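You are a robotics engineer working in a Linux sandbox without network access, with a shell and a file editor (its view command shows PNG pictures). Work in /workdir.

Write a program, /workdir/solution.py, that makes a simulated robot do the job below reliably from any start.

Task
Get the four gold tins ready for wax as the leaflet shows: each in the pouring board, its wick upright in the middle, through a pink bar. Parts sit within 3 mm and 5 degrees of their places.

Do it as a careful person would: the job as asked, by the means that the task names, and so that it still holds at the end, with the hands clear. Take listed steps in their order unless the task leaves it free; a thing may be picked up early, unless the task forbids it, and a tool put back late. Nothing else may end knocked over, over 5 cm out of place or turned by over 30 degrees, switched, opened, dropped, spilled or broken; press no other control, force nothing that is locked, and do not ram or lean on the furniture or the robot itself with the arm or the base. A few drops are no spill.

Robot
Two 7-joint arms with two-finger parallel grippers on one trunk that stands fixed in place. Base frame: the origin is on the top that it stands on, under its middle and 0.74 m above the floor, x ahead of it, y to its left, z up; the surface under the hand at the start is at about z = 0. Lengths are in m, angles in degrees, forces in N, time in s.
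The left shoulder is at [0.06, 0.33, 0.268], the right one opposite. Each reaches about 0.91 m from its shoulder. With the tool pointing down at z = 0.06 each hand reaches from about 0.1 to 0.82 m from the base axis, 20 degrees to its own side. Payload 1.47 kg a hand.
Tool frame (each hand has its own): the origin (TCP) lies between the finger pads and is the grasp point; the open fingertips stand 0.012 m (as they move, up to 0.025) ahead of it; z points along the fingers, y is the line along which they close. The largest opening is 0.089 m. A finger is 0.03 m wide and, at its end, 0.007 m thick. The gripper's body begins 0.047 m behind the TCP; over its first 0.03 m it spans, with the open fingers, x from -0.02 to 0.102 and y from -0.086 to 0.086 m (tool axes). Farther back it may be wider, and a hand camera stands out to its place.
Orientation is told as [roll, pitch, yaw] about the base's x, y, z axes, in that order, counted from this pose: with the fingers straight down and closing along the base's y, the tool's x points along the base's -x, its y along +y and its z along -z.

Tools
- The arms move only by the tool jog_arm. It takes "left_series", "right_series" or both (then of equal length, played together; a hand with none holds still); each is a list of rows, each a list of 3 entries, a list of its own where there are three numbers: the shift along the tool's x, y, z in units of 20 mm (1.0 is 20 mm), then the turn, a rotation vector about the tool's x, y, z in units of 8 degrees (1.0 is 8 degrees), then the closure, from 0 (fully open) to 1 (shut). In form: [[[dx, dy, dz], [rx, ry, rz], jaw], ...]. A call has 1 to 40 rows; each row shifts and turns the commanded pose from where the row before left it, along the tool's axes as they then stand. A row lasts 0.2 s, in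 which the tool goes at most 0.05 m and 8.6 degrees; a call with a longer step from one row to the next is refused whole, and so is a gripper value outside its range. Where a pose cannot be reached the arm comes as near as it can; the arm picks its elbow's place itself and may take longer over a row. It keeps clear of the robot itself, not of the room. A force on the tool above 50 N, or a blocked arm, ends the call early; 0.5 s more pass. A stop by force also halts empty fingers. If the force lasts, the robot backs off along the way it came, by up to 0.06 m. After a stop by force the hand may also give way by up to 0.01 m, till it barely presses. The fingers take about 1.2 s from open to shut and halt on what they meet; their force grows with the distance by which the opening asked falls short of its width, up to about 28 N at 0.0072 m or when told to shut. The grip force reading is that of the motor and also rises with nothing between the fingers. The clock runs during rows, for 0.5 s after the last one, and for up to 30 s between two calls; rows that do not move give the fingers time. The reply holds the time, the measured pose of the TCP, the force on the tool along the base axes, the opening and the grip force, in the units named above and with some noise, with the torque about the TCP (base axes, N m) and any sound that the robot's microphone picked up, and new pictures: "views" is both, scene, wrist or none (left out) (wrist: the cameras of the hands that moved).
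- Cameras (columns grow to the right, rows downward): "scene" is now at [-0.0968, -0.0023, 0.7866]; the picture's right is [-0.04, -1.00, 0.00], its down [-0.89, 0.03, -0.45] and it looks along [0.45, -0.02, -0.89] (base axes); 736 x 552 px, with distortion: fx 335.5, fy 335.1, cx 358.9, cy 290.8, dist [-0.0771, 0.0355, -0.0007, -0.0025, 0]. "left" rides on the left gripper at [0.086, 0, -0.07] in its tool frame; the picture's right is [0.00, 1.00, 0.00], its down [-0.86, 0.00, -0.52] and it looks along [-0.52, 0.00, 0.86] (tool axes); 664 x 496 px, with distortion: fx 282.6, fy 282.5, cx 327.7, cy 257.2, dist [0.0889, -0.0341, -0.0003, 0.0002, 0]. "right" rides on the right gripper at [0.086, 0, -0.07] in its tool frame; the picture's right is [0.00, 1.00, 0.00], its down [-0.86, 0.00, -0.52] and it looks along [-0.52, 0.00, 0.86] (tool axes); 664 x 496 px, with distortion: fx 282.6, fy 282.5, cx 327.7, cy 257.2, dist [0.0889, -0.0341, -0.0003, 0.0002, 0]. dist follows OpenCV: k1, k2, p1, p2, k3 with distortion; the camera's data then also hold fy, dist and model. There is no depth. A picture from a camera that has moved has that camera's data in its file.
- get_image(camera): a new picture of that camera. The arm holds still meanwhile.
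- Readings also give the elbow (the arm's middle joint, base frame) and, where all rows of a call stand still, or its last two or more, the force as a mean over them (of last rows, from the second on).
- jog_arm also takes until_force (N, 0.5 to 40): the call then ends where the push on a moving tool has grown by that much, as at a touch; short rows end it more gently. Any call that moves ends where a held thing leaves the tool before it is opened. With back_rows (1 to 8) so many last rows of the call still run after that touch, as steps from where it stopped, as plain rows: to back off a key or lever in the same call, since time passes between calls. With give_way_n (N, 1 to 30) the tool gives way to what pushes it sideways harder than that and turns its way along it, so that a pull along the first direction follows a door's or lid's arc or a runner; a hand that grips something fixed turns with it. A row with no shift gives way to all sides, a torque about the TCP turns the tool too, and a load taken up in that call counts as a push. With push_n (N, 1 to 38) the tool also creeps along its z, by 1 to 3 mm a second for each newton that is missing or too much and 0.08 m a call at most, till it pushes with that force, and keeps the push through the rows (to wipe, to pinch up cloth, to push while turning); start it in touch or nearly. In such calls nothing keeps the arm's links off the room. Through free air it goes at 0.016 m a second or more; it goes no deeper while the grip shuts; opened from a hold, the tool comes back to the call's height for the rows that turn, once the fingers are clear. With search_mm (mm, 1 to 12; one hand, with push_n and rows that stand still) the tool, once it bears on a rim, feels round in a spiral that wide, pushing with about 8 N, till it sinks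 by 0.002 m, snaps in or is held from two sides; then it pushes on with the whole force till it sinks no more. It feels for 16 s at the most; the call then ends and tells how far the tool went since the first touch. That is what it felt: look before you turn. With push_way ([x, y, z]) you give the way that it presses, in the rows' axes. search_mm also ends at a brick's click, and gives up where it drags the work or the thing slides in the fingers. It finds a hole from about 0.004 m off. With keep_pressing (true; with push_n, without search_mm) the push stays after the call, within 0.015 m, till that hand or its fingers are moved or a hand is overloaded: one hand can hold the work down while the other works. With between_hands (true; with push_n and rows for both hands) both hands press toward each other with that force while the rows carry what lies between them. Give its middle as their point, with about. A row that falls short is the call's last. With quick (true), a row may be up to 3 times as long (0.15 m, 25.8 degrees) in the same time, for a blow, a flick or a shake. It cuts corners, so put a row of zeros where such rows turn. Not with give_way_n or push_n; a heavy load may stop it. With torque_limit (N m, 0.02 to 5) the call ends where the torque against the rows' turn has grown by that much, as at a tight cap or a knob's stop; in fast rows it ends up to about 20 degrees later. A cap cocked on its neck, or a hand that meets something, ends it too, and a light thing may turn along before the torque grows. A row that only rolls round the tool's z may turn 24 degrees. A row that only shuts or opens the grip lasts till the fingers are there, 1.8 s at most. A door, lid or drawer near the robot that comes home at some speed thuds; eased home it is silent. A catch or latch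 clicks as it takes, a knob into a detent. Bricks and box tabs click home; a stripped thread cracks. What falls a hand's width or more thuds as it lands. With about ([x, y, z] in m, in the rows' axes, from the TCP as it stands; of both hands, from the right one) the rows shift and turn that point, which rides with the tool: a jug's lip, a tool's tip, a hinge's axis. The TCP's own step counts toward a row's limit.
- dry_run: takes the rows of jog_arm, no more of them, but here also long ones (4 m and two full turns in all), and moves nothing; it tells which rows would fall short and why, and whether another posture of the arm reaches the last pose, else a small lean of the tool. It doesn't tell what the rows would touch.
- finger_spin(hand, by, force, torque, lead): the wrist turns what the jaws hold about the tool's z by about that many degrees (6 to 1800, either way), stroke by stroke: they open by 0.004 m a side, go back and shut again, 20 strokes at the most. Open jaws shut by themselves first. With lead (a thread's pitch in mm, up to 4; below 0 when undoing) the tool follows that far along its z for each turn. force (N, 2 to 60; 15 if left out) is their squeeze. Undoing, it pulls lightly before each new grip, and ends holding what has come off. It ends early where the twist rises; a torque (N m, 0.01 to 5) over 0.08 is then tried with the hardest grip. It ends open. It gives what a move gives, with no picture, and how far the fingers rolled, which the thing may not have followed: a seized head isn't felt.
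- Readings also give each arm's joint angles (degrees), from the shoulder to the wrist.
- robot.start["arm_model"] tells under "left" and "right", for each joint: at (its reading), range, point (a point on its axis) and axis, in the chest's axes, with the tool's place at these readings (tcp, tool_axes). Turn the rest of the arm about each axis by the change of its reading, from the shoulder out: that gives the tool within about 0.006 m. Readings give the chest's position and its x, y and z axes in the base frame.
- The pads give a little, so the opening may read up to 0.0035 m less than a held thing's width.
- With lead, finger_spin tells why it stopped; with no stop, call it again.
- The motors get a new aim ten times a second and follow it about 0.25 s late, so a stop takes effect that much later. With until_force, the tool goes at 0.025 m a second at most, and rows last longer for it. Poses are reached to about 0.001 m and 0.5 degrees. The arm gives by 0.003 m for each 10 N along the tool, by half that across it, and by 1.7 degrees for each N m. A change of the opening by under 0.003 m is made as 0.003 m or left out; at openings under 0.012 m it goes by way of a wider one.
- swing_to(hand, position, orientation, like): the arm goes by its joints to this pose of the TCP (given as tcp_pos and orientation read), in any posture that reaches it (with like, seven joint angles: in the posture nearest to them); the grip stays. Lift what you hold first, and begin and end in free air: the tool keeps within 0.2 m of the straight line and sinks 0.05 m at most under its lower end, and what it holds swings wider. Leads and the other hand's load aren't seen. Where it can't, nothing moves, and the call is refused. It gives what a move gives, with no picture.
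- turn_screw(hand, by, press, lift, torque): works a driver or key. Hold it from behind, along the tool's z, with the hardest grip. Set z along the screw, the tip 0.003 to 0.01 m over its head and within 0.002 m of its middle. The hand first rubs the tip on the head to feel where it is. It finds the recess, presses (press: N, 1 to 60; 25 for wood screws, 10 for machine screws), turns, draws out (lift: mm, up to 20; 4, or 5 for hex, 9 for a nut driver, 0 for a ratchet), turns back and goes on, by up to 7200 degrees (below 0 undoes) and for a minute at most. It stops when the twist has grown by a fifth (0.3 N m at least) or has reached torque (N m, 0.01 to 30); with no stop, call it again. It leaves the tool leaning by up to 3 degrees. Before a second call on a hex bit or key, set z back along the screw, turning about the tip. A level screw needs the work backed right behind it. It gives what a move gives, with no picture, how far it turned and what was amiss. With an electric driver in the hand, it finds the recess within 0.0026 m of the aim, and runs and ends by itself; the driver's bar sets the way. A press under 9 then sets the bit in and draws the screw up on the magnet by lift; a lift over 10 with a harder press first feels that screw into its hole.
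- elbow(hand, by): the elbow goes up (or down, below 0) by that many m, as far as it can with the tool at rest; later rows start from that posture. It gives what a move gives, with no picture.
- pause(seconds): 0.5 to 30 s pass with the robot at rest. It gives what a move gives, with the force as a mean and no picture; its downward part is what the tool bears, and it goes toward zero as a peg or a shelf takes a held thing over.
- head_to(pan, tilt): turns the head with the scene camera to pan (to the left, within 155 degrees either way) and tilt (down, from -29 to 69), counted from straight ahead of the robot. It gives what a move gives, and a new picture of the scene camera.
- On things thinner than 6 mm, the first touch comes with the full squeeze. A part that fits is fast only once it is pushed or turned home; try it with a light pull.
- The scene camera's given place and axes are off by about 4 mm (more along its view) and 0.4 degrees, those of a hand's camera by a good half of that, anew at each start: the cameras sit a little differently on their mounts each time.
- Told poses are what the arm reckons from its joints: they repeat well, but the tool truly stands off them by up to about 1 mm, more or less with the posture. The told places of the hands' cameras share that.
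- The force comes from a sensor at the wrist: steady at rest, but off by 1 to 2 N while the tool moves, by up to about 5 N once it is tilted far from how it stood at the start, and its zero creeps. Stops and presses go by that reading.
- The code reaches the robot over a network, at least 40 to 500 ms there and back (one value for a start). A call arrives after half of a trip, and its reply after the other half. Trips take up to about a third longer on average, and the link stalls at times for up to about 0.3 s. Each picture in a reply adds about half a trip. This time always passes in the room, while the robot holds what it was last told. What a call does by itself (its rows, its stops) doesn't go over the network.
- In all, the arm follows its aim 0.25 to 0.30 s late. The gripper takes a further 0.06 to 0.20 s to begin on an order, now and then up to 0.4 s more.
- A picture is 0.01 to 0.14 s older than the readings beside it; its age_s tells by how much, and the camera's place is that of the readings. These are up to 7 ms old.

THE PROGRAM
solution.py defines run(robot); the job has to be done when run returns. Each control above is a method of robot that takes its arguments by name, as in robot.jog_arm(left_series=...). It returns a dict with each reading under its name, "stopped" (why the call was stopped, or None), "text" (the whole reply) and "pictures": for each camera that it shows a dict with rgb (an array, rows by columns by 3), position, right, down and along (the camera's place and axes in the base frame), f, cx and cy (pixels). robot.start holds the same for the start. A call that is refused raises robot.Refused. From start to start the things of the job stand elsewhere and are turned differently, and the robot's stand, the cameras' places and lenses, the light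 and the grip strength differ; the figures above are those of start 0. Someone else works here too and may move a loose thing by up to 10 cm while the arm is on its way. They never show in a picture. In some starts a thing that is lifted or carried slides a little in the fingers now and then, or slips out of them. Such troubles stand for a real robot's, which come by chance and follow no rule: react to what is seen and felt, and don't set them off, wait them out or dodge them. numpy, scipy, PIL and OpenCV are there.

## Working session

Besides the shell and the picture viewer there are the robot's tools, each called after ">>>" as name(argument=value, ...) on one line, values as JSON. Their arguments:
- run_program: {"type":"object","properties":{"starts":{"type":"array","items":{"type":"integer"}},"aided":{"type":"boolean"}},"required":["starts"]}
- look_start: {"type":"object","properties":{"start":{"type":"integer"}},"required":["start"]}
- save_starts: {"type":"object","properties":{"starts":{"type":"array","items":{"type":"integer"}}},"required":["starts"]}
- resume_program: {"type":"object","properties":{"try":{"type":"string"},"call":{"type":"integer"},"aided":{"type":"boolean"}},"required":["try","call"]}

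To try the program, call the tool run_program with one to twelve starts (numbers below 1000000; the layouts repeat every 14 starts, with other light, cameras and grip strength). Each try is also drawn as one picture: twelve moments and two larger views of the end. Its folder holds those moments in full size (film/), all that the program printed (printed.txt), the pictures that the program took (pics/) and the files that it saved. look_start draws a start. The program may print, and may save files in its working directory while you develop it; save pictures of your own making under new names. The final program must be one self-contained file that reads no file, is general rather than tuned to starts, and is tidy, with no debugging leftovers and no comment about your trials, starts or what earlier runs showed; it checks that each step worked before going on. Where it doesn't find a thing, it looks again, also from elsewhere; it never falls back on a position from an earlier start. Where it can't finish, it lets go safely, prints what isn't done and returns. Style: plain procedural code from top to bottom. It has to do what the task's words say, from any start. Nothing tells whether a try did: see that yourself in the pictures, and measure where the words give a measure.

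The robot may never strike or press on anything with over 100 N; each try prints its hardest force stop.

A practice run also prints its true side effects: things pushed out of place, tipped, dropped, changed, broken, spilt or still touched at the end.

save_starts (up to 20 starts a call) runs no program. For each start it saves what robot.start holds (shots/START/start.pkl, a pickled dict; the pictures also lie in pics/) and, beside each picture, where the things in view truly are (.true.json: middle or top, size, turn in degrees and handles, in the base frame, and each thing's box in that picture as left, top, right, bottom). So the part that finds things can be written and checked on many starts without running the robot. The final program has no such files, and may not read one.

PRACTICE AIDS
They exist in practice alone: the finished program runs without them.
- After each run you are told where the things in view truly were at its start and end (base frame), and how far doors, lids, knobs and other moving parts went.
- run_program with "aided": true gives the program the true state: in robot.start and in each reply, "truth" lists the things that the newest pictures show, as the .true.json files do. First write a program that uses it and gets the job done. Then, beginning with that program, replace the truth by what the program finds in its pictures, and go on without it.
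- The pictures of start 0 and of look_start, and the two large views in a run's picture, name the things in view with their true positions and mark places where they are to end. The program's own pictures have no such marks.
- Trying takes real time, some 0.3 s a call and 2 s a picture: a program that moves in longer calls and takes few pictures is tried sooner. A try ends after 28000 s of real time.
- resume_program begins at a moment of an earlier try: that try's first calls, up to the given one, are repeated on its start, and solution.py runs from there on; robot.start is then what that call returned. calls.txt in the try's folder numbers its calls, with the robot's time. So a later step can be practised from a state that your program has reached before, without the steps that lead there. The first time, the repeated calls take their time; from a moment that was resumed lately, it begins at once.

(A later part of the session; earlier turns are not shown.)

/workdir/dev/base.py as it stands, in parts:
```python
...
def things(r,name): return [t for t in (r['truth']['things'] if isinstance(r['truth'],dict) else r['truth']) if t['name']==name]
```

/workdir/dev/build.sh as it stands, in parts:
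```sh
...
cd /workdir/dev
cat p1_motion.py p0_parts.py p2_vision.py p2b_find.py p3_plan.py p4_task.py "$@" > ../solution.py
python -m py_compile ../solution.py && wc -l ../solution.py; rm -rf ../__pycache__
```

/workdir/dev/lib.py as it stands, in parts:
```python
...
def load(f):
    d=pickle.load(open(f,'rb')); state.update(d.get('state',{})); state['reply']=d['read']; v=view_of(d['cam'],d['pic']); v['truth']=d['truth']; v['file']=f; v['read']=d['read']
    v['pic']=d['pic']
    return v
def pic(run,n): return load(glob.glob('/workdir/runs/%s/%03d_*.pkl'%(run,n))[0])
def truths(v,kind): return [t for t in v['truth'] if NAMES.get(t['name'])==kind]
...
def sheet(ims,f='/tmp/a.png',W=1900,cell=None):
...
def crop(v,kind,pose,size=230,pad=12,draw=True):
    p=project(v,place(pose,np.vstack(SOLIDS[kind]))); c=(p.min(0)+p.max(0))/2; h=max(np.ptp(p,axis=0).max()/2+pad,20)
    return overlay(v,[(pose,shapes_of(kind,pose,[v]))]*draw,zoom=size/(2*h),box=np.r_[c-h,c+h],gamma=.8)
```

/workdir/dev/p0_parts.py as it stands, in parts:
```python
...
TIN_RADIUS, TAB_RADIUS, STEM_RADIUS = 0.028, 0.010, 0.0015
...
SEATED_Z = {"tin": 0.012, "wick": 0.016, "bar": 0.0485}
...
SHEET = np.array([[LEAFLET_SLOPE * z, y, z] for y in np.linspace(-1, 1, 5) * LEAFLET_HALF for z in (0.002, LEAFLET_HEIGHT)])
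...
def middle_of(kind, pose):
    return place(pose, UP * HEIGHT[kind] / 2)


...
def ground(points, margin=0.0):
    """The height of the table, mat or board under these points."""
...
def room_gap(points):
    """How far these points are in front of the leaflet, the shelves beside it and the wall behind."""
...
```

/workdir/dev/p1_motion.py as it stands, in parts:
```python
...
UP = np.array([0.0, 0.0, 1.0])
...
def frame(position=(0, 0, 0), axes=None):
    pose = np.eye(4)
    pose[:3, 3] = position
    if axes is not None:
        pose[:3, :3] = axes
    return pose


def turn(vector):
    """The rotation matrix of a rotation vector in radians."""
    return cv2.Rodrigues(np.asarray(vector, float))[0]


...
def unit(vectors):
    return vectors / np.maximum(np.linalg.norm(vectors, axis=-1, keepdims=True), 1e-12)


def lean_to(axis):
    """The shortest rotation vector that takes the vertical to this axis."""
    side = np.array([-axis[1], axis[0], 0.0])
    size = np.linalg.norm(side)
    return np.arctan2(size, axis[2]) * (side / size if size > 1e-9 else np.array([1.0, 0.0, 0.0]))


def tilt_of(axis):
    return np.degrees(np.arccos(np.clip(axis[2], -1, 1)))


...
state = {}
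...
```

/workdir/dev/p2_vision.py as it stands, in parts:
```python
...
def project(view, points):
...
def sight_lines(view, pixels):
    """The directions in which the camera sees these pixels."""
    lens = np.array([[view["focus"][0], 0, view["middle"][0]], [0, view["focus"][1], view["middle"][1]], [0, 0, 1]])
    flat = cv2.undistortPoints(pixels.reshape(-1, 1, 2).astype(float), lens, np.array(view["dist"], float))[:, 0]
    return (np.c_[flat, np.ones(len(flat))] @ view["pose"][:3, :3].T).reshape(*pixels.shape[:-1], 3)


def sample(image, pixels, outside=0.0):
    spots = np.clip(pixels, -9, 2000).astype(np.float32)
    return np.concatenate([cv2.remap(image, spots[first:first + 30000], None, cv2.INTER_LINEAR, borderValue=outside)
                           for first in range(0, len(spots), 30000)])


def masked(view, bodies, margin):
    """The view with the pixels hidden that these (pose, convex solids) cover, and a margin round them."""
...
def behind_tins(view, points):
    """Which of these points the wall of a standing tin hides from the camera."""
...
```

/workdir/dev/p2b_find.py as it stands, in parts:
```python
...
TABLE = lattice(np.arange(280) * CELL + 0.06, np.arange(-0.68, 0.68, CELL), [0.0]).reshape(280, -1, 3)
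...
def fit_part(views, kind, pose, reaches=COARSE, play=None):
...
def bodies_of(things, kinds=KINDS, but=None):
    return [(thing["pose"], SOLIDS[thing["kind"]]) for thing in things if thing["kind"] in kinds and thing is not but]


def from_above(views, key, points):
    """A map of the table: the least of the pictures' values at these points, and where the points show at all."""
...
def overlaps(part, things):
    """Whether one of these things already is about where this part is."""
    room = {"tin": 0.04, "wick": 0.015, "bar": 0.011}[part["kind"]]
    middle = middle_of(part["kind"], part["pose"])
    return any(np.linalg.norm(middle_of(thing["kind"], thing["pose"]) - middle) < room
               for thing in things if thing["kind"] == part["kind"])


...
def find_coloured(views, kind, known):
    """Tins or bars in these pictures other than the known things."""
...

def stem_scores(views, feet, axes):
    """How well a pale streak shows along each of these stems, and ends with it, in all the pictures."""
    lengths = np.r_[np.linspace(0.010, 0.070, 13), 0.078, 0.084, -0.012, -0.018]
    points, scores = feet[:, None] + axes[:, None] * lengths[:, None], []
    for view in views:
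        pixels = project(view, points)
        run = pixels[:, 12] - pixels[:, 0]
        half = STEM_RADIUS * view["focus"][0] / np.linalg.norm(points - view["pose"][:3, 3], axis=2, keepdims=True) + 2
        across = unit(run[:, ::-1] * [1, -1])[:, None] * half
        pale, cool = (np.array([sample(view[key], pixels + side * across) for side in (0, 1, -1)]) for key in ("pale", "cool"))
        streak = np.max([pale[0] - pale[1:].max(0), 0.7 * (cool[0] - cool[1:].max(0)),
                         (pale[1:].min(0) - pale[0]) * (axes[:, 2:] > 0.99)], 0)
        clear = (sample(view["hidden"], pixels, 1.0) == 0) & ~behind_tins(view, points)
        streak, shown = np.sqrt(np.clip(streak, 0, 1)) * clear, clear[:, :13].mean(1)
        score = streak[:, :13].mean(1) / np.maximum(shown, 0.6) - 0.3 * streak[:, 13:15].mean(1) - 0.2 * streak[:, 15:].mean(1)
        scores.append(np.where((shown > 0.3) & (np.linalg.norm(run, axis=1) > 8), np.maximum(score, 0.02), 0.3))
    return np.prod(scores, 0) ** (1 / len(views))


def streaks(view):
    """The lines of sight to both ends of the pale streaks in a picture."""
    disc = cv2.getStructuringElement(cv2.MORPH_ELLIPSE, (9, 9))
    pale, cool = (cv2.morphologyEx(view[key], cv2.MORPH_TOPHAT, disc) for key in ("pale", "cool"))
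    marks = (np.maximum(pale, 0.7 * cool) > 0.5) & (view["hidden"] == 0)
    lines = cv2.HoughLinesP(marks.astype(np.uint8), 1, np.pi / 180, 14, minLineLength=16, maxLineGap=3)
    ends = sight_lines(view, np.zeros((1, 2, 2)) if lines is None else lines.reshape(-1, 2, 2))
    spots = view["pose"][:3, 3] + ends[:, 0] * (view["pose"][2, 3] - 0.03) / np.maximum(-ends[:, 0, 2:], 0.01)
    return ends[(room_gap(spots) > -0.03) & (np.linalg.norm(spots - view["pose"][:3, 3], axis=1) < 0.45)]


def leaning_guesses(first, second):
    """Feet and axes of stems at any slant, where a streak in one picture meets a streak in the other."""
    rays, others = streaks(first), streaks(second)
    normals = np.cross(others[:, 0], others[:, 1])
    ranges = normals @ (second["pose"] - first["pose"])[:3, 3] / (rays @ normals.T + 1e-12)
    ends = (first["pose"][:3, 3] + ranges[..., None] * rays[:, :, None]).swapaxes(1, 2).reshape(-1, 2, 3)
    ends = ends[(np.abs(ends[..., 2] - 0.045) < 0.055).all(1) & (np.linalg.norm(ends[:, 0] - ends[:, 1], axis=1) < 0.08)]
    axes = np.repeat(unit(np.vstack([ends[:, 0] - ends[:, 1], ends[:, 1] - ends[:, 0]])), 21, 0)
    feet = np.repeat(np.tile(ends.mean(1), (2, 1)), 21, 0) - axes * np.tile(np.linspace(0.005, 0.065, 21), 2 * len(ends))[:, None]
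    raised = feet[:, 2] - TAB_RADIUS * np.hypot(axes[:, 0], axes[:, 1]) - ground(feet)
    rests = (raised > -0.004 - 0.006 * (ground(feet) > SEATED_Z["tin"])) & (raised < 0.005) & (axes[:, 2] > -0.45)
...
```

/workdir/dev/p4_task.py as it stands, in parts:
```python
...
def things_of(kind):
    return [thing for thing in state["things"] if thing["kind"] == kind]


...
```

```bash
cd /workdir/dev; cat wrap.py drops.py lib.py; cat /tmp/w.py; cat /tmp/plan.py; cat /tmp/mode.py
```

```text
# ======================= DEV WRAPPER
import pickle as _pk, time as _tm, copy as _cp, traceback as _tb
_N={'gold tin':'tin','waxed wick':'wick','wick bar':'bar','pouring board':'board'}
_D={'n':0,'truth':None,'log':open('log.txt','w'),'elbow':9}
def _say(*a,out=False):
    s='%4.0f '%state['reply']['clock']+' '.join(str(x) for x in a); _D['log'].write(s+'\n'); _D['log'].flush()
    if out: print(s)
def _mm(v): return np.round(np.asarray(v)*1000,1).tolist()
def _err(kind,pose):
    c=[t for t in (_D['truth'] or []) if _N.get(t['name'])==kind]
    m=middle_of(kind,pose) if kind!='board' else place(pose,[0,0,0.011])
    s='at %s tilt %.1f'%(_mm(m),tilt_of(pose[:3,2]))
    if not c: return s
    t=min(c,key=lambda t:np.linalg.norm(m-t['centre']))
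    return s+' err %s truetilt %s'%(_mm(m-t['centre']),t['tilt'])+(' dyaw %.1f'%wrapped(heading(pose[:3,0])-t['yaw'],90) if kind in('bar','board') else '')
def look(camera):
    r=state['robot'].get_image(camera=camera); _D['n']+=1; _D['truth']=r.get('truth')
    tag=_tb.extract_stack()[-2].name; tag=_tb.extract_stack()[-3].name if tag=='watch' else tag
    st={k:v for k,v in state.items() if k not in('robot','reply')}
    _pk.dump(dict(pic=r['pictures'][camera],cam=camera,truth=r.get('truth'),state=st,read={k:v for k,v in state['reply'].items() if k not in ('pictures','truth')}),open('%03d_%s_%s.pkl'%(_D['n'],camera,tag),'wb'))
    _say('  pic',_D['n'],camera,tag)
    return view_of(camera,r['pictures'][camera])
def _wrap(name,after):
    f=globals()[name]
    def g(*a,**k):
        t=_tm.process_time(); r=f(*a,**k); _D['dt']=_tm.process_time()-t; after(r,*a,**k); return r
    globals()[name]=g
def _follow(r,hand,poses,**k):
    z=state['reply'][hand+'_elbow'][2]; _D['elbow']=min(_D['elbow'],z)
    if r: _say('  stop',hand,r[:110],_mm((measured(hand)-poses[-1])[:3,3]),state['reply'][hand+'_wrist_force'],out='changed' not in r and 'until' not in r)
    snd=state['reply'].get('sound') or [l for l in state['reply']['text'].split('\n') if 'thud' in l]
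    if snd: _say('  sound',snd)
_wrap('follow',_follow)
_wrap('reachable',lambda r,*a:r or _say('  unreachable'))
_wrap('calibrate',lambda r,h,v:_say('calibrate',h,r,out=not r))
_wrap('track_board',lambda r,v:_say('  board',r,_err('board',state['slabs']['board']),out=not r))
_wrap('refit',lambda r,vs,p,**k:_say('  refit',p['kind'],r['good'],np.round(r['matches'],2),'seen %.2f strain %.1f'%(r['seen'],r['strain']),_err(p['kind'],r['pose']),out=not r['good']))
def _found(r,*a):
    for p in r: _say('  found',p['kind'],np.round(p['matches'],2),'score %.2f seen %.2f'%(p.get('score',0),p['seen']),_err(p['kind'],p['pose']))
_wrap('find_coloured',_found); _wrap('find_wicks',_found)
_wrap('look_over',lambda r,s,k,*a:_say('look_over',_mm(s),k,r,list(state['slabs']),out=not r))
_wrap('search',lambda r,k,n:_say('SEARCH',k,_mm(n),r,r and _err(k,things_of(k)[-1]['pose']),out=True))
def _plan(g,hand,part,station,*a):
    _say('plan',hand,part['kind'],_mm(part['pose'][:3,3]),'->',station,g and 'cost %.1f put %.1f w %.3f/%.3f tilt %.0f/%.0f twist %.0f/%.0f'%(g['cost'],g['put cost'],g['width'],g['wide'],tilt_of(-g['tool'][:3,2]),tilt_of(-put_pose(g)[:3,2]),tool_angles(hand,g['tool'])[2],tool_angles(hand,put_pose(g))[2]),'cpu %.1f'%_D['dt'],out=bool(g and station is None))
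_wrap('workable',_plan)
_wrap('take',lambda r,p,g:_say('take',p['kind'],r is not None,opening(g['hand']),state['reply'][g['hand']+'_joint angles'],out=r is None))
_ch=check_hold
def check_hold(view,grip):
    h=grip['held']; r=_ch(view,grip); k=grip['kind']
    _say('  hold moved',_mm(middle_of(k,grip['held'])-middle_of(k,h)),np.round(np.degrees(turn_of(grip['held'][:3,:3]@h[:3,:3].T)),1),_err(k,view['tool']@grip['held'])); return r
_wrap('bring',lambda r,g:_say('bring',g['kind'],r,_mm((measured(g['hand'])-put_pose(g))[:3,3]),opening(g['hand']),state['reply'][g['hand']+'_joint angles'],out=not r))
def _inpl(r,kind,pose,station):
    off=np.linalg.inv(seat(kind,station))@pose
    _say('  in_place',kind,station,r,_mm(off[:3,3]),'tilt %.1f twist %.1f'%(tilt_of(off[:3,2]),wrapped(heading(off[:3,0]),180)),out=not r)
_wrap('in_place',_inpl)
_run=run
def run(robot):
    try: _run(robot)
    except Exception: print(_tb.format_exc()[-1500:])
    _say('END pics',_D['n'],'min elbow',_D['elbow'],'cpu %.0f'%_tm.process_time(),out=True)


# ======================= DEV: drop data
import random as _r
def _views(spot,tag):
    _say('DROP',tag,_mm(spot),'pics from',_D['n']+1)
    for yaw in SIDES[state['hand']]: watch(spot*[1,1,0],yaw,0.27,22)
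def _drop(kind,mode):
    m=next_move(kind)
    if m is None: return
    part,grip=m; grip=take(part,grip)
    if grip is None: return
    hand=grip['hand']; board=state['slabs']['board']; rng=_D['rng']
    goal=grip['goal'].copy(); tilt=0
    if mode=='tin':
        a=rng.uniform(0,6.28); r=rng.uniform(0.008,0.03); goal[:2,3]+=r*np.array([np.cos(a),np.sin(a)]); z={'wick':0.073,'bar':0.108,'tin':0.042}[kind]
    elif mode=='board':
        goal[:2,3]=place(board,[rng.uniform(-.07,.07),rng.uniform(-.11,.06),0])[:2]; z={'wick':0.073,'bar':0.108,'tin':0.05}[kind]
        if kind=='bar': goal[:3,:3]=spin(rng.uniform(-40,40))@goal[:3,:3]
    else:
        goal[:2,3]=[rng.uniform(0.25,0.36),rng.uniform(0.03,0.18) if mode=='table' else (rng.uniform(-0.42,-0.38) if kind!='tin' else rng.uniform(0.1,0.2))]; z=0.04; tilt=rng.uniform(35,50)*(1 if kind!='tin' else 1.2)
    goal[2,3]=z; tool=goal@np.linalg.inv(grip['held'])
    if tilt:
        tool=tool_at(*tool[:3,3],hand_yaw()); tool[2,3]+=0.02
        yaw=rng.uniform(100,260); tool=tool_at(*tool[:3,3],yaw,spin(yaw)@[0,np.radians(tilt),0])
    travel(hand,tool,grip); spot=(measured(hand)@grip['held'])[:3,3]
    set_jaw(hand,min(OPEN,grip['width']+0.03)); state['reply']=state['robot'].pause(seconds=1); slide(hand,shifted(state['aim'][hand],UP*0.05))
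    _views(spot,kind+' '+mode)
    if grip['station'] is not None and kind!='tin': _D['skip'].append((kind,grip['station']))
_es=empty_stations
def empty_stations(kind): return [s for s in _es(kind) if (kind,s) not in _D['skip']]
def work():
    seed=int(abs(state['slabs']['board'][0,3])*1e6); _D['rng']=np.random.default_rng(seed); _D['skip']=[]
    what=MODE(state['slabs']['board'])
    for kind in KINDS:
        if kind==what:
            for mode in {'wick':('tin','board','table','mat'),'bar':('tin','board','board','tin'),'tin':('board','tin','table','table')}[kind]: _drop(kind,mode)
            return
        for _ in range(6):
            m=next_move(kind) if empty_stations(kind) else None
            if m: move_part(*m)
import pickle,glob,sys,time,json
for _f in ('p1_motion','p0_parts','p2_vision','p2b_find','p3_plan','p4_task'): exec(compile(open('/workdir/dev/%s.py'%_f).read(),_f,'exec'))
np.set_printoptions(precision=2,suppress=True,linewidth=200)
NAMES={'gold tin':'tin','waxed wick':'wick','wick bar':'bar','pouring board':'board'}
state['mount']={c:CAMERA_MOUNT for c in HANDS}
def load(f):
    d=pickle.load(open(f,'rb')); state.update(d.get('state',{})); state['reply']=d['read']; v=view_of(d['cam'],d['pic']); v['truth']=d['truth']; v['file']=f; v['read']=d['read']
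    v['pic']=d['pic']
    return v
def pic(run,n): return load(glob.glob('/workdir/runs/%s/%03d_*.pkl'%(run,n))[0])
def truths(v,kind): return [t for t in v['truth'] if NAMES.get(t['name'])==kind]
def tpose(t):
    R=spin(t['yaw'])
    if t['tilt']>60: R=R@turn([np.radians(t['tilt']),0,0])
    return frame(np.array(t['centre'])-R@[0,0,t['size'][2]/2],R)
def overlay(v,items,zoom=3,box=None,reach=2,gamma=0.7):
    """items: (pose,shapes)"""
    E=[]
    for pose,shapes in items:
        for feature,solids in shapes:
            e=find_edges(v,pose,solids,feature,reach); E.append((project(v,place(pose,e[:,:3])),e))
    if box is None: allp=np.vstack([p for p,_ in E]); box=np.r_[allp.min(0)-12,allp.max(0)+12]
    x0,y0,x1,y1=np.clip(np.array(box).astype(int),0,[v['rgb'].shape[1],v['rgb'].shape[0]]*2)
    if x1<=x0 or y1<=y0: return np.zeros((20,20,3),np.uint8)
    im=(255*(v['rgb'][y0:y1,x0:x1]/255)**gamma).astype(np.uint8)
    im=cv2.resize(im,None,fx=zoom,fy=zoom,interpolation=cv2.INTER_CUBIC)
    z=lambda p:tuple(((p-[x0,y0]+0.5)*zoom-0.5).round().astype(int).tolist())
    for p,e in E:
        for a,r in zip(p,e):
            cv2.circle(im,z(a),1,(0,255,255) if r[8] else (0,0,255),-1)
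            if r[7]>0.3: cv2.circle(im,z(r[5:7]),1,(255,0,0),-1)
    return im
def sheet(ims,f='/tmp/a.png',W=1900,cell=None):
    if cell: ims=[cv2.resize(i,None,fx=cell/max(i.shape[:2]),fy=cell/max(i.shape[:2]),interpolation=cv2.INTER_AREA) for i in ims]
    rows=[[]];x=0
    for i in ims:
        if x+i.shape[1]>W and rows[-1]: rows.append([]);x=0
        rows[-1].append(i);x+=i.shape[1]+4
    H=sum(max(i.shape[0] for i in r)+4 for r in rows); out=np.zeros((H,max(sum(i.shape[1]+4 for i in r) for r in rows),3),np.uint8); y=0
    for r in rows:
        x=0
        for i in r: out[y:y+i.shape[0],x:x+i.shape[1]]=i[::-1,::-1]; x+=i.shape[1]+4
        y+=max(i.shape[0] for i in r)+4
    cv2.imwrite(f,out[:,:,::-1])
def crop(v,kind,pose,size=230,pad=12,draw=True):
    p=project(v,place(pose,np.vstack(SOLIDS[kind]))); c=(p.min(0)+p.max(0))/2; h=max(np.ptp(p,axis=0).max()/2+pad,20)
    return overlay(v,[(pose,shapes_of(kind,pose,[v]))]*draw,zoom=size/(2*h),box=np.r_[c-h,c+h],gamma=.8)
exec(open('/workdir/dev/lib.py').read())
R=[];F=[];ims=[];T0=[]
for r in sorted(glob.glob('/workdir/runs/%s*'%sys.argv[1])):
    fs=sorted(glob.glob(r+'/*right__views*')+glob.glob(r+'/*right_look_over*'))
    for a,b in zip(fs,fs[1:]):
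        na,nb=(int(x.split('/')[-1][:3]) for x in (a,b))
        if nb!=na+1: continue
        V=[load(a),load(b)]
        if not any(t['kind']=='bar' for t in state['things']): state['things']+=[dict(p,station=None) for p in find_coloured(V,'bar',[])]
        t0=time.time(); W=find_wicks(V,state['things']); T0.append(time.time()-t0)
        T=[t for t in truths(V[1],'wick') if t['centre'] in [u['centre'] for u in truths(V[0],'wick')] and not overlaps(dict(kind='wick',pose=frame(np.array(t['centre'])-UP*.0365)),state['things'])]
        used=set()
        for p in W:
            m=middle_of('wick',p['pose']); d=[np.linalg.norm(m-t['centre']) for t in T]; j=int(np.argmin(d)) if d else -1
            row=[p['worth'],p['score'],*p['matches'],p['seen'],tilt_of(p['pose'][:3,2])]
            if j>=0 and d[j]<0.005 and abs(row[-1]-T[j]['tilt'])<7: used.add(j); R.append((row,r[-2:],na,round(d[j]*1000,1),T[j]['tilt']))
            else: F.append((row,r[-2:],na,(m*1000).round(),j>=0 and round(d[j]*1000),[crop(v,'wick',p['pose'],150) for v in V]))
        for j,t in enumerate(T):
            if j not in used and max(np.linalg.norm(t['centre']-v['pose'][:3,3]) for v in V)<0.37: print('MISS',r[-2:],na,t['centre'],t['tilt'])
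R.sort(key=lambda x:x[0][0]); F.sort(key=lambda x:-x[0][0])
print(len(R),'real, weakest:');[print(np.array(x[0]),*x[1:]) for x in R[:10]]
print(len(F),'false, strongest:');[print(np.array(x[0]),*x[1:5]) for x in F[:12]]
print('time',np.mean(T0),np.max(T0)); sheet([i for x in F[:12] for i in x[5]],W=1250)
exec(open('/workdir/dev/lib.py').read())
# offline planner check on the true layouts
for s in map(int,sys.argv[1:]):
    T={}
    for f in glob.glob('/workdir/shots/%d/**/*.true.json'%s,recursive=True):
        j=json.load(open(f))
        for t in (j['things'] if isinstance(j,dict) else j): T[t['name'],tuple(t['centre'])]=t
    T=list(T.values()); g=lambda n:[t for t in T if t['name']==n]
    lt=g('wick leaflet')[0]; state['leaflet']=frame([*lt['centre'][:2],0],spin(lt['yaw']+90))@frame([-.0965,0,0])
    b=g('pouring board')[0]; state['slabs']={'board':frame([*b['centre'][:2],0],spin(wrapped(b['yaw'],90)))}
    for t in g('wick board'): state['slabs']['wick mat']=frame([*t['centre'][:2],0],spin(t['yaw']+90))
    for t in g('tin board'): state['slabs']['tin mat']=frame([*t['centre'][:2],0],spin(t['yaw']+90))
    state['things']=[dict(kind=NAMES[t['name']],pose=tpose(t),station=None) for t in T if NAMES.get(t['name']) in KINDS]
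    state['aim']=dict(PARK); state['hand']='left'
    use=lambda h:None; reachable=lambda *a:True
    out=[];t0=time.time()
    for kind in KINDS:
        for i in range(8):
            if not [t for t in things_of(kind) if t['station'] is None]: break
            m=next_move(kind)
            if m is None: out.append(kind+' NONE'); break
            p,gr=m; out.append('%s%s%s:%.0f/%.0f(%.0f,%.0f%s)'%(gr['hand'][0].upper(),kind[0],gr['station'],gr['cost'],gr['put cost'],tilt_of(-gr['tool'][:3,2]),tilt_of(-put_pose(gr)[:3,2]),'b' if abs(gr['width']-.017)<1e-4 else ''))
            p['pose']=gr['goal']; p['station']=gr['station']
        for st in empty_stations(kind): state['things'].append(dict(kind=kind,pose=seat(kind,st),station=st))
    print(s,' '.join(out),'%.0fs'%(time.time()-t0))
MODE=lambda b:'wick'
```

View /workdir/start0/pics/000_scene.png

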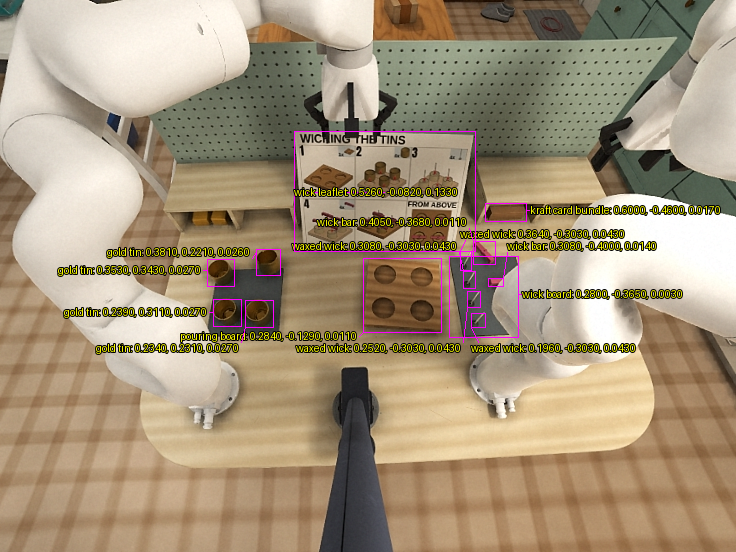

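```bash
cd /workdir; time python /tmp/w.py '00[78]' 2>&1 | tail -60
```

```text
MISS 15 3 [0.315, -0.259, 0.043] 0
MISS 15 28 [0.324, -0.058, 0.054] 14
MISS 15 38 [0.291, 0.046, 0.006] 97
MISS 15 38 [0.324, -0.058, 0.054] 14
MISS 15 38 [0.328, -0.079, 0.059] 0
MISS 15 39 [0.291, 0.046, 0.006] 97
MISS 15 39 [0.324, -0.058, 0.054] 14
MISS 15 39 [0.328, -0.079, 0.059] 0
MISS 16 27 [0.356, -0.156, 0.028] 97
MISS 16 32 [0.279, -0.108, 0.05] 39
MISS 16 37 [0.38, 0.179, 0.009] 92
MISS 16 37 [0.279, -0.108, 0.05] 39
MISS 16 41 [0.279, -0.108, 0.05] 39
MISS 16 41 [0.356, -0.156, 0.028] 97
MISS 17 3 [0.309, -0.256, 0.043] 0
MISS 17 27 [0.361, -0.032, 0.054] 21
MISS 17 28 [0.361, -0.032, 0.054] 21
MISS 17 32 [0.348, -0.037, 0.05] 60
MISS 17 33 [0.364, -0.039, 0.053] 29
MISS 17 33 [0.348, -0.037, 0.05] 60
MISS 17 37 [0.364, -0.039, 0.053] 29
MISS 17 37 [0.348, -0.037, 0.05] 60
MISS 17 38 [0.348, -0.037, 0.05] 60
MISS 18 33 [0.372, -0.078, 0.054] 13
MISS 18 34 [0.372, -0.078, 0.054] 13
MISS 18 39 [0.392, -0.265, 0.009] 92
MISS 18 43 [0.371, -0.077, 0.054] 13
MISS 19 41 [0.412, -0.455, 0.006] 97
MISS 19 42 [0.412, -0.455, 0.006] 97
80 real, weakest:
[  0.3    0.5    0.57   0.62   1.   101.16] 15 43 3.8 102
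[0.34 0.51 0.5  0.83 1.   0.49] 15 3 1.0 0
[0.36 0.62 0.43 0.71 1.   0.42] 12 3 1.0 0
[0.36 0.59 0.51 0.72 1.   0.26] 17 3 0.5 0
[0.36 0.58 0.45 0.81 1.   0.28] 17 38 0.9 0
[0.37 0.56 0.54 0.78 1.   0.2 ] 12 3 1.1 0
[0.39 0.65 0.49 0.7  1.   0.47] 16 3 1.2 0
[0.39 0.52 0.78 0.72 1.   0.46] 15 3 1.1 0
[0.4  0.64 0.54 0.71 1.   0.21] 19 37 0.7 0
[ 0.41  0.69  0.58  0.59  0.71 15.46] 18 29 3.2 13
233 false, strongest:
[ 0.65  0.79  0.77  0.87  0.88 66.17] 17 37 [356. -33.  45.] 11
[0.65 0.99 0.71 0.6  0.71 4.14] 15 38 [321. -59.  61.] 8
[  0.65   0.99   0.69   0.62   1.   107.21] 16 37 [384. 180.   5.] 5
[ 0.6   0.91  0.64  0.69  0.6  60.15] 19 42 [ 380. -161.   52.] 72
[ 0.58  0.84  0.74  0.64  0.51 38.13] 19 32 [289. -59.  48.] 73
[ 0.56  0.75  0.85  0.64  0.81 69.4 ] 17 33 [352. -35.  48.] 5
[0.55 0.77 0.68 0.74 0.68 3.36] 15 38 [324. -83.  49.] 11
[ 0.54  0.82  0.74  0.58  0.51 62.95] 16 42 [ 285. -106.   46.] 7
[0.54 0.81 0.81 0.53 0.58 6.92] 17 38 [337. -43.  52.] 12
[ 0.53  0.8   0.72  0.6   0.97 89.06] 16 27 [ 358. -149.   28.] 8
[ 0.52  0.89  0.44  0.73  1.   86.76] 15 38 [291.  48.   8.] 3
[ 0.52  0.91  0.52  0.62  1.   93.14] 15 39 [292.  46.  11.] 5
time 1.2342571505793818 3.326037645339966
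real	1m21.697s
user	1m21.385s
sys	0m2.717s
```

View /tmp/a.png

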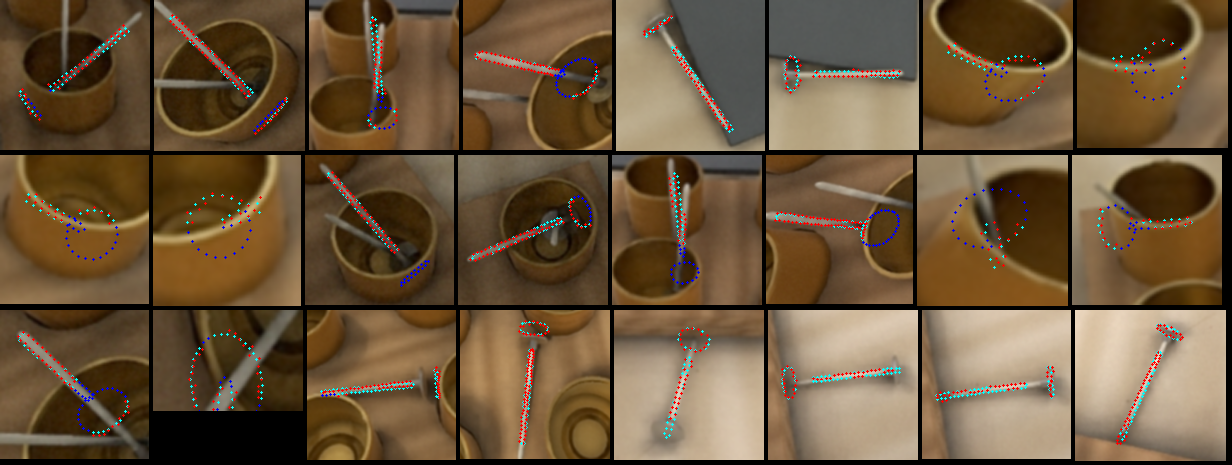

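```bash
cd /workdir; cat > /tmp/v.py <<'E'
exec(open('/workdir/dev/lib.py').read())
run=sys.argv[1]; ims=[]
for n in map(int,sys.argv[2:]):
    v=pic(run,n); im=v['pic']['rgb'].copy(); ims.append(im)
sheet(ims,W=2000)
E
python /tmp/v.py 008_start15 2 3 37 38 39 43; cp /tmp/a.png /tmp/b.png; grep DROP runs/008*/log.txt; python /tmp/w.py 'xxx' >/dev/null 2>&1
```

```text
runs/008_start15/log.txt: 222 DROP wick tin [328.6, -48.5, 75.5] pics from 28
runs/008_start15/log.txt: 257 DROP wick board [328.8, -77.0, 74.4] pics from 33
runs/008_start15/log.txt: 295 DROP wick table [306.2, 99.7, 97.6] pics from 38
runs/008_start15/log.txt: 330 DROP wick mat [323.2, -400.5, 75.2] pics from 43
runs/008_start16/log.txt: 205 DROP wick tin [381.4, -105.4, 72.5] pics from 26
runs/008_start16/log.txt: 240 DROP wick board [295.0, -88.7, 73.0] pics from 31
runs/008_start16/log.txt: 279 DROP wick table [344.2, 172.7, 81.7] pics from 36
runs/008_start16/log.txt: 315 DROP wick mat [310.2, -333.9, 82.8] pics from 41
runs/008_start17/log.txt: 204 DROP wick tin [370.3, -14.1, 74.1] pics from 27
runs/008_start17/log.txt: 239 DROP wick board [378.5, -19.6, 73.1] pics from 32
runs/008_start17/log.txt: 275 DROP wick table [344.8, 88.9, 70.1] pics from 37
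runs/008_start17/log.txt: 313 DROP wick mat [275.9, -371.0, 73.9] pics from 42
runs/008_start18/log.txt: 183 DROP wick tin [376.5, -69.8, 71.7] pics from 28
runs/008_start18/log.txt: 213 DROP wick board [382.1, -210.7, 73.1] pics from 33
runs/008_start18/log.txt: 245 DROP wick table [345.6, 45.3, 81.1] pics from 38
runs/008_start18/log.txt: 276 DROP wick mat [305.6, -336.0, 41.9] pics from 43
runs/008_start19/log.txt: 185 DROP wick tin [359.7, -40.6, 71.9] pics from 26
runs/008_start19/log.txt: 216 DROP wick board [315.1, -130.4, 72.6] pics from 31
runs/008_start19/log.txt: 252 DROP wick table [366.1, 33.7, 72.1] pics from 36
runs/008_start19/log.txt: 286 DROP wick mat [404.0, -413.8, 78.8] pics from 41
```

View /tmp/b.png

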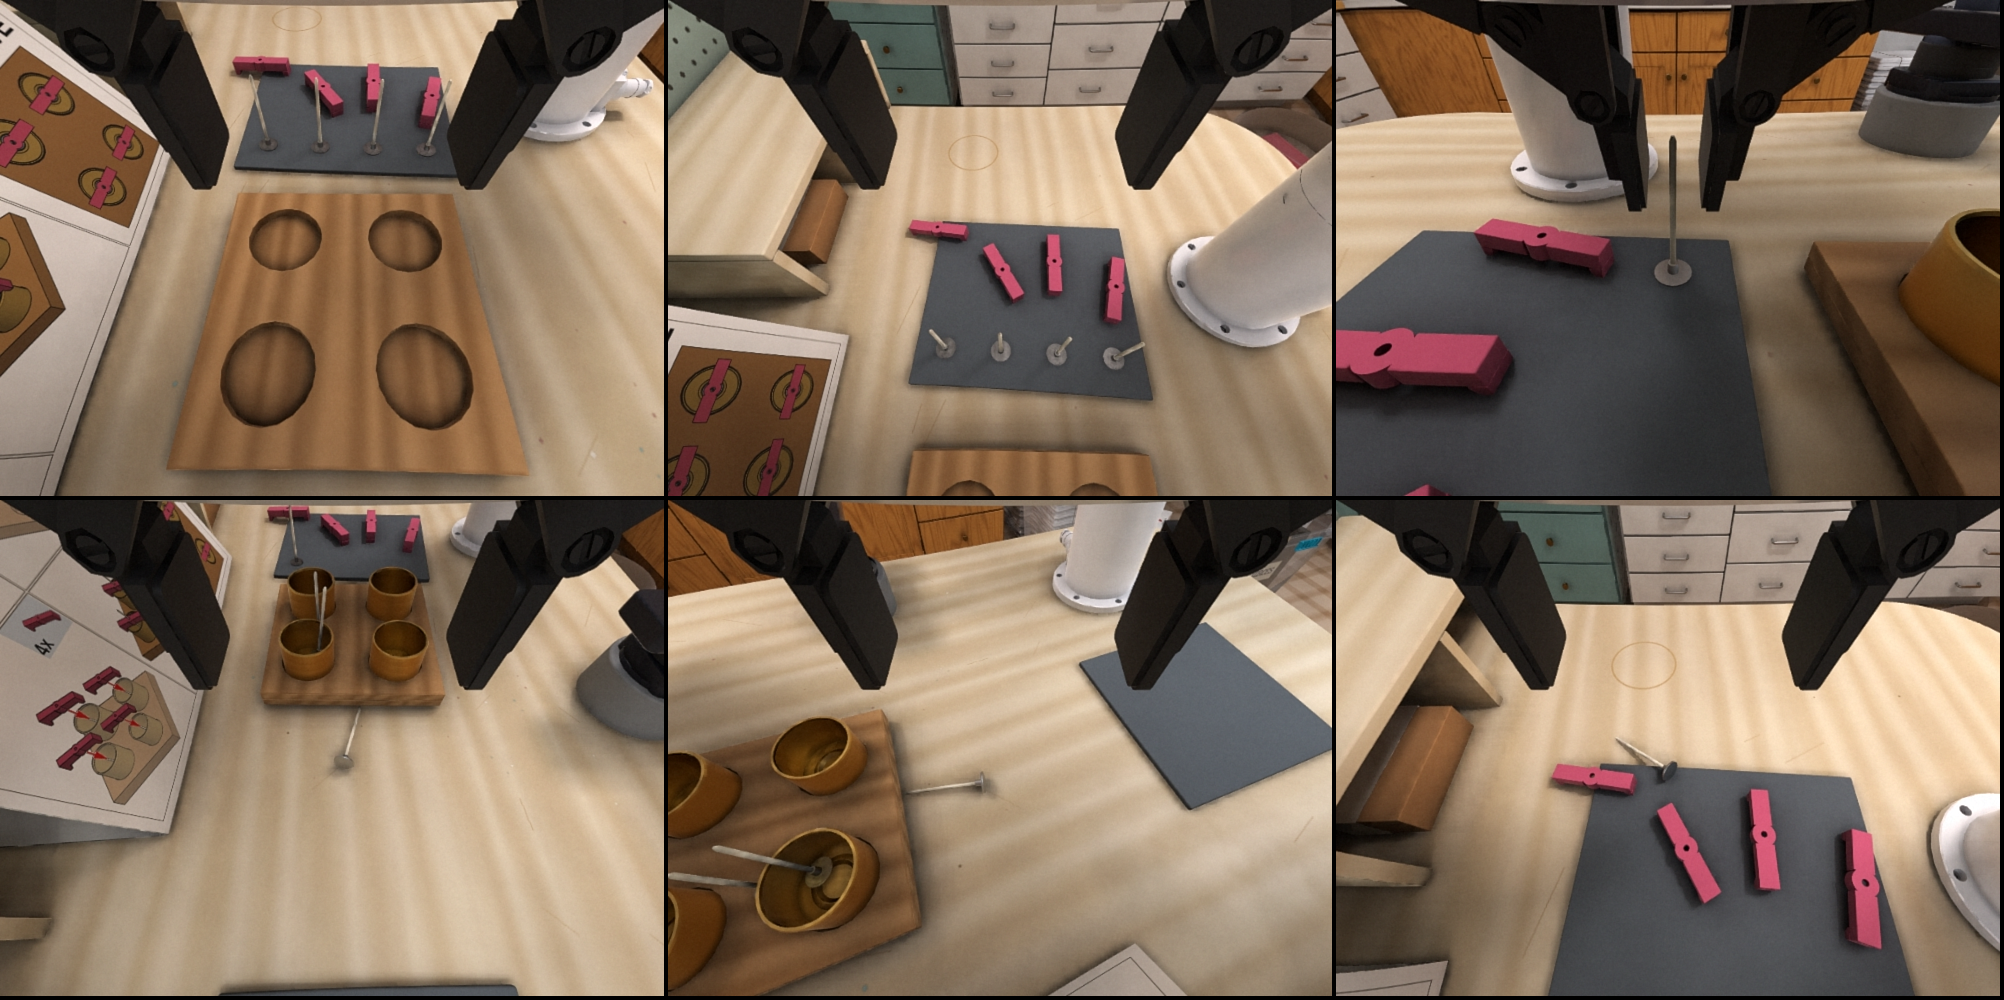

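```bash
cd /workdir/dev; python - <<'E'
s=open('p2b_find.py').read()
a=s.index('def stem_scores')
new='''def stem_scores(views, feet, axes):
    """How well a pale streak shows along each of these stems, and ends with it, in all the pictures."""
    lengths = np.r_[np.linspace(0.010, 0.064, 12), 0.068, 0.071, 0.076, 0.079, 0.083, -0.008, -0.014]
    points, scores, weights = feet[:, None] + axes[:, None] * lengths[:, None], [], []
    for view in views:
        pixels = project(view, points)
        run = pixels[:, 13] - pixels[:, 0]
        half = STEM_RADIUS * view["focus"][0] / np.linalg.norm(points - view["pose"][:3, 3], axis=2, keepdims=True) + 2
        across = unit(run[:, ::-1] * [1, -1])[:, None] * half
        pale, cool = (np.array([sample(view[key], pixels + side * across) for side in (0, 1, -1)]) for key in ("pale", "cool"))
        streak = np.max([pale[0] - pale[1:].max(0), 0.7 * (cool[0] - cool[1:].max(0)),
                         (pale[1:].min(0) - pale[0]) * (axes[:, 2:] > 0.99)], 0)
        clear = (sample(view["hidden"], pixels, 1.0) == 0) & ~behind_tins(view, points)
        streak = np.sqrt(np.clip(streak, 0, 1)) * clear * (1 - sample(view["gold"], pixels))
        shown = clear[:, :14].mean(1)
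        score = streak[:, :14].mean(1) / np.maximum(shown, 0.1) - 0.3 * streak[:, 14:17].mean(1) - 0.2 * streak[:, 17:].mean(1)
        scores.append(np.log(np.maximum(score, 0.02)))
        weights.append(np.minimum(shown * np.linalg.norm(run, axis=1) / 40, 1) ** 2)
    doubt = np.maximum(2 - np.sum(weights, 0), 0)
    return np.exp((np.sum(np.multiply(scores, weights), 0) + doubt * np.log(0.25)) / (np.sum(weights, 0) + doubt))


def streaks(view):
    """The lines of sight to both ends of the pale streaks in a picture."""
    disc = cv2.getStructuringElement(cv2.MORPH_ELLIPSE, (9, 9))
    pale, cool = (cv2.morphologyEx(view[key], cv2.MORPH_TOPHAT, disc) for key in ("pale", "cool"))
    marks = (np.maximum(pale, 0.7 * cool) > 0.4) & (view["hidden"] == 0) & (view["gold"] < 0.5)
    lines = cv2.HoughLinesP(marks.astype(np.uint8), 1, np.pi / 180, 14, minLineLength=16, maxLineGap=3)
    ends = sight_lines(view, np.zeros((1, 2, 2)) if lines is None else lines.reshape(-1, 2, 2))
    spots = view["pose"][:3, 3] + ends[:, 0] * (view["pose"][2, 3] - 0.03) / np.maximum(-ends[:, 0, 2:], 0.01)
    return ends[(room_gap(spots) > -0.03) & (np.linalg.norm(spots - view["pose"][:3, 3], axis=1) < 0.45)]


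def rods(views, segments):
    """The middles and axes of the rods in the room where a segment of one picture meets a segment of another."""
    found = []
    for (first, rays), (second, others) in permutations(zip(views, segments), 2):
        normals = np.cross(others[:, 0], others[:, 1])
        ranges = normals @ (second["pose"] - first["pose"])[:3, 3] / (rays @ normals.T + 1e-12)
        found.append((first["pose"][:3, 3] + ranges[..., None] * rays[:, :, None]).swapaxes(1, 2).reshape(-1, 2, 3))
    ends = np.vstack(found)
    ends = ends[(np.abs(ends[..., 2] - 0.045) < 0.055).all(1) & (np.linalg.norm(ends[:, 0] - ends[:, 1], axis=1) < 0.09)]
    return ends.mean(1), unit(ends[:, 0] - ends[:, 1])


def tab_gap(feet, axes):
    """How far the tabs of such wicks would be off the table, the mat, the board or the floor of a tin."""
    lowest = feet - TAB_RADIUS * (UP - axes * axes[:, 2:])
    floor = ground(lowest)
    for tin in things_of("tin"):
        inside = np.linalg.norm((feet - tin["pose"][:3, 3])[:, :2], axis=1) < TIN_RADIUS
        floor[inside] = tin["pose"][2, 3] + SEATED_Z["wick"] - SEATED_Z["tin"]
    return np.abs(lowest[:, 2] - floor)


def wick_guesses(views):
    """Feet and axes of wicks that might stand, lean or lie where the pictures show thin things."""
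    base = TABLE + UP * ground(TABLE)[..., None]
    thin = np.max([from_above(views, "thin", base + UP * level)[0] for level in (0.0, 0.02, 0.05)], 0)
    spots = base[(thin > 0.3) & (np.linalg.norm(base - views[0]["pose"][:3, 3], axis=2) < 0.45)]
    middles, axes = rods(views, [streaks(view) for view in views])
    middles, axes = np.vstack([middles, middles]), np.vstack([axes, -axes])
    feet = (middles[:, None] - axes[:, None] * np.linspace(0.005, 0.065, 21)[:, None]).reshape(-1, 3)
    axes = np.repeat(axes, 21, 0)
    rests = (tab_gap(feet, axes) < 0.005) & (axes[:, 2] > -0.45)
    return np.vstack([UP, spots, feet[rests]]), np.vstack([UP, spots * 0 + UP, axes[rests]])


def find_wicks(views, known):
    """Wicks in these pictures other than the known things, the likeliest first."""
    views = [masked(view, bodies_of(known, ["wick", "bar"]) + [(state["leaflet"], [SHEET])], 3) for view in views]
    feet, axes = wick_guesses(views)
    scores, found = stem_scores(views, feet, axes), []
    for _ in range(20):
        best = scores.argmax()
        if scores[best] < 0.25:
            break
        part = fit_part(views, "wick", frame(feet[best], turn(lean_to(axes[best]))), (4, 3, 2, 2))
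        foot, axis = part["pose"][None, :3, 3], part["pose"][None, :3, 2]
        part["score"] = stem_scores(views, foot, axis)[0]
        part["gap"] = tab_gap(foot, axis)[0]
        part["worth"] = part["score"] * part["matches"].mean() / np.hypot(1, part["gap"] / 0.008)
        scores[(np.linalg.norm(feet - feet[best], axis=1) < 0.008) & (axes @ axes[best] > 0.96)] = 0
        found += [part] * int(part["good"])
    kept = []
    for part in sorted(found, key=lambda part: -part["worth"]):
        kept += [part] * int(not overlaps(part, known + kept))
    return kept
'''
open('p2b_find.py','w').write(s[:a]+new)
s=open('p1_motion.py').read()
if 'permutations' not in s: open('p1_motion.py','w').write('from itertools import permutations\n\n'+s)
E
cat > /tmp/w.py <<'E'
exec(open('/workdir/dev/lib.py').read())
R=[];F=[];ims=[];T0=[];M=0
num=lambda x:int(x.split('/')[-1][:3])
for r in sorted(glob.glob('/workdir/runs/%s*'%sys.argv[1])):
    fs=sorted(glob.glob(r+'/*right__views*')+glob.glob(r+'/*right_look_over*')+glob.glob(r+'/002_right_survey*'))
    groups=[]
    for f in fs:
        if groups and num(f)==num(groups[-1][-1])+1 and len(groups[-1])<3: groups[-1].append(f)
        else: groups.append([f])
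    extra=[]
    for g in groups:
        if len(g)<2: continue
        V=[load(f) for f in g]; na=num(g[0])
        for v in V: v['pose']=v['tool']@state['mount']['right']
        if not any(t['kind']=='bar' for t in state['things']): state['things']+=[dict(p,station=None) for p in find_coloured(V,'bar',[])]
        T=[t for t in truths(V[-1],'wick') if all(t['centre'] in [u['centre'] for u in truths(v,'wick')] for v in V)]
        state['things']+=[p for p in extra if any(np.linalg.norm(middle_of('wick',p['pose'])-t['centre'])<0.005 for v in V for t in truths(v,'wick'))]
        T=[t for t in T if not any(p['kind']=='wick' and np.linalg.norm(middle_of('wick',p['pose'])-t['centre'])<0.006 for p in state['things'])]
        t0=time.time(); W=find_wicks(V,state['things']); T0.append(time.time()-t0)
        used=set()
        for p in W:
            m=middle_of('wick',p['pose']); d=[np.linalg.norm(m-t['centre']) for t in T]; j=int(np.argmin(d)) if d else -1
            row=[p['worth'],p['score'],*p['matches'],p['seen'],p['gap']*1000,tilt_of(p['pose'][:3,2])]
            if j>=0 and d[j]<0.005 and abs(row[-1]-T[j]['tilt'])<7:
                used.add(j); R.append((row,r[-2:],na,len(V),round(d[j]*1000,1),T[j]['tilt']))
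                if na>10: extra.append(dict(p,station=None))
            else: F.append((row,r[-2:],na,(m*1000).round(),j>=0 and (round(d[j]*1000),T[j]['tilt']),[crop(v,'wick',p['pose'],150) for v in V]))
        for j,t in enumerate(T):
            if j not in used and max(np.linalg.norm(t['centre']-v['pose'][:3,3]) for v in V)<0.4: print('MISS',r[-2:],na,len(V),t['centre'],t['tilt'])
R.sort(key=lambda x:x[0][0]); F.sort(key=lambda x:-x[0][0])
print(len(R),'real, weakest:');[print(np.array(x[0]),*x[1:]) for x in R[:10]]
print('not standing', [(round(x[0][0],2),x[4],x[5]) for x in R if x[5]>3])
print(len(F),'false, strongest:');[print(np.array(x[0]),*x[1:5]) for x in F[:12]]
print('time',np.mean(T0),np.max(T0)); sheet([i for x in F[:12] for i in (x[5]+[x[5][0]*0])[:3]],W=1400)
E
cd /workdir; time python /tmp/w.py '00[78]' 2>&1 | tail -60
```

```text
MISS t0 4 2 [0.308, -0.303, 0.043] 0
MISS t0 4 2 [0.364, -0.303, 0.043] 0
MISS 15 38 3 [0.291, 0.046, 0.006] 97
MISS 16 26 3 [0.356, -0.156, 0.028] 97
MISS 17 2 3 [0.309, -0.256, 0.043] 0
MISS 17 32 3 [0.348, -0.037, 0.05] 60
MISS 17 37 3 [0.348, -0.037, 0.05] 60
MISS 18 2 3 [0.302, -0.303, 0.043] 0
MISS 19 41 3 [0.412, -0.455, 0.006] 97
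45 real, weakest:
[0.2  0.37 0.47 0.63 0.61 0.15 0.47] 16 2 3 1.2 0
[0.26 0.43 0.46 0.75 1.   0.14 0.8 ] 17 37 3 0.7 0
[  0.29   0.53   0.51   0.66   1.     2.86 105.8 ] 15 43 3 1.5 102
[0.29 0.49 0.5  0.76 0.81 2.56 3.72] 19 2 3 3.2 0
[0.31 0.52 0.58 0.69 0.86 2.89 2.94] 12 2 3 2.8 0
[0.31 0.49 0.54 0.73 0.8  0.04 0.21] 15 2 3 1.1 0
[0.32 0.52 0.48 0.75 1.   0.02 0.25] 16 2 3 0.8 0
[0.32 0.47 0.81 0.58 0.81 0.08 0.48] 15 2 3 1.1 0
[0.33 0.5  0.59 0.72 1.   0.13 0.24] t0 4 2 0.9 0
[0.34 0.43 0.85 0.76 1.   0.15 0.07] t0 4 2 0.6 0
not standing [(np.float64(0.29), np.float64(1.5), 102), (np.float64(0.39), np.float64(2.9), 21), (np.float64(0.56), np.float64(0.2), 29), (np.float64(0.64), np.float64(1.6), 14), (np.float64(0.64), np.float64(1.6), 92), (np.float64(0.72), np.float64(0.8), 92), (np.float64(0.72), np.float64(1.0), 39), (np.float64(0.73), np.float64(0.8), 13), (np.float64(0.73), np.float64(1.2), 97)]
57 false, strongest:
[ 0.66  0.78  0.86  0.87  0.56  1.09 50.9 ] 17 37 [351. -37.  43.] (7, 60)
[ 0.59  0.89  0.73  0.61  0.95  0.45 97.66] 16 26 [ 355. -162.   27.] (6, 97)
[ 0.4   0.65  0.78  0.53  0.84  2.51 97.79] 16 26 [ 360. -143.   29.] (14, 97)
[  0.37   0.71   0.6    0.45   0.84   0.91 103.88] 17 2 [ 213. -374.    2.] (134, 0)
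[ 0.34  0.54  0.84  0.47  0.91  2.21 96.76] 16 31 [ 359. -142.   30.] (14, 97)
[ 0.33  0.72  0.41  0.68  1.    4.85 85.89] 15 38 [292.  48.   8.] (3, 97)
[ 0.32  0.54  0.59  0.69  0.84  3.33 88.78] 17 32 [358. -35.  36.] (17, 60)
[ 0.27  0.43  0.58  0.68  0.93  1.35 34.41] 17 32 [336. -39.  47.] (13, 60)
[ 0.26  0.49  0.47  0.67  0.81  3.09 14.73] 18 2 [ 301. -312.   39.] (10, 0)
[ 0.24  0.48  0.58  0.62  0.69  5.3  10.33] 17 37 [338. -42.  64.] (18, 60)
[ 0.24  0.38  0.41  0.85  0.96  1.47 22.51] t0 4 [ 370. -315.   40.] (14, 0)
[ 0.22  0.5   0.63  0.26  1.    0.07 92.21] 16 36 [397. 182.   9.] (17, 92)
time 1.489020832379659 2.0624144077301025
real	0m59.177s
user	0m58.548s
sys	0m1.737s
```

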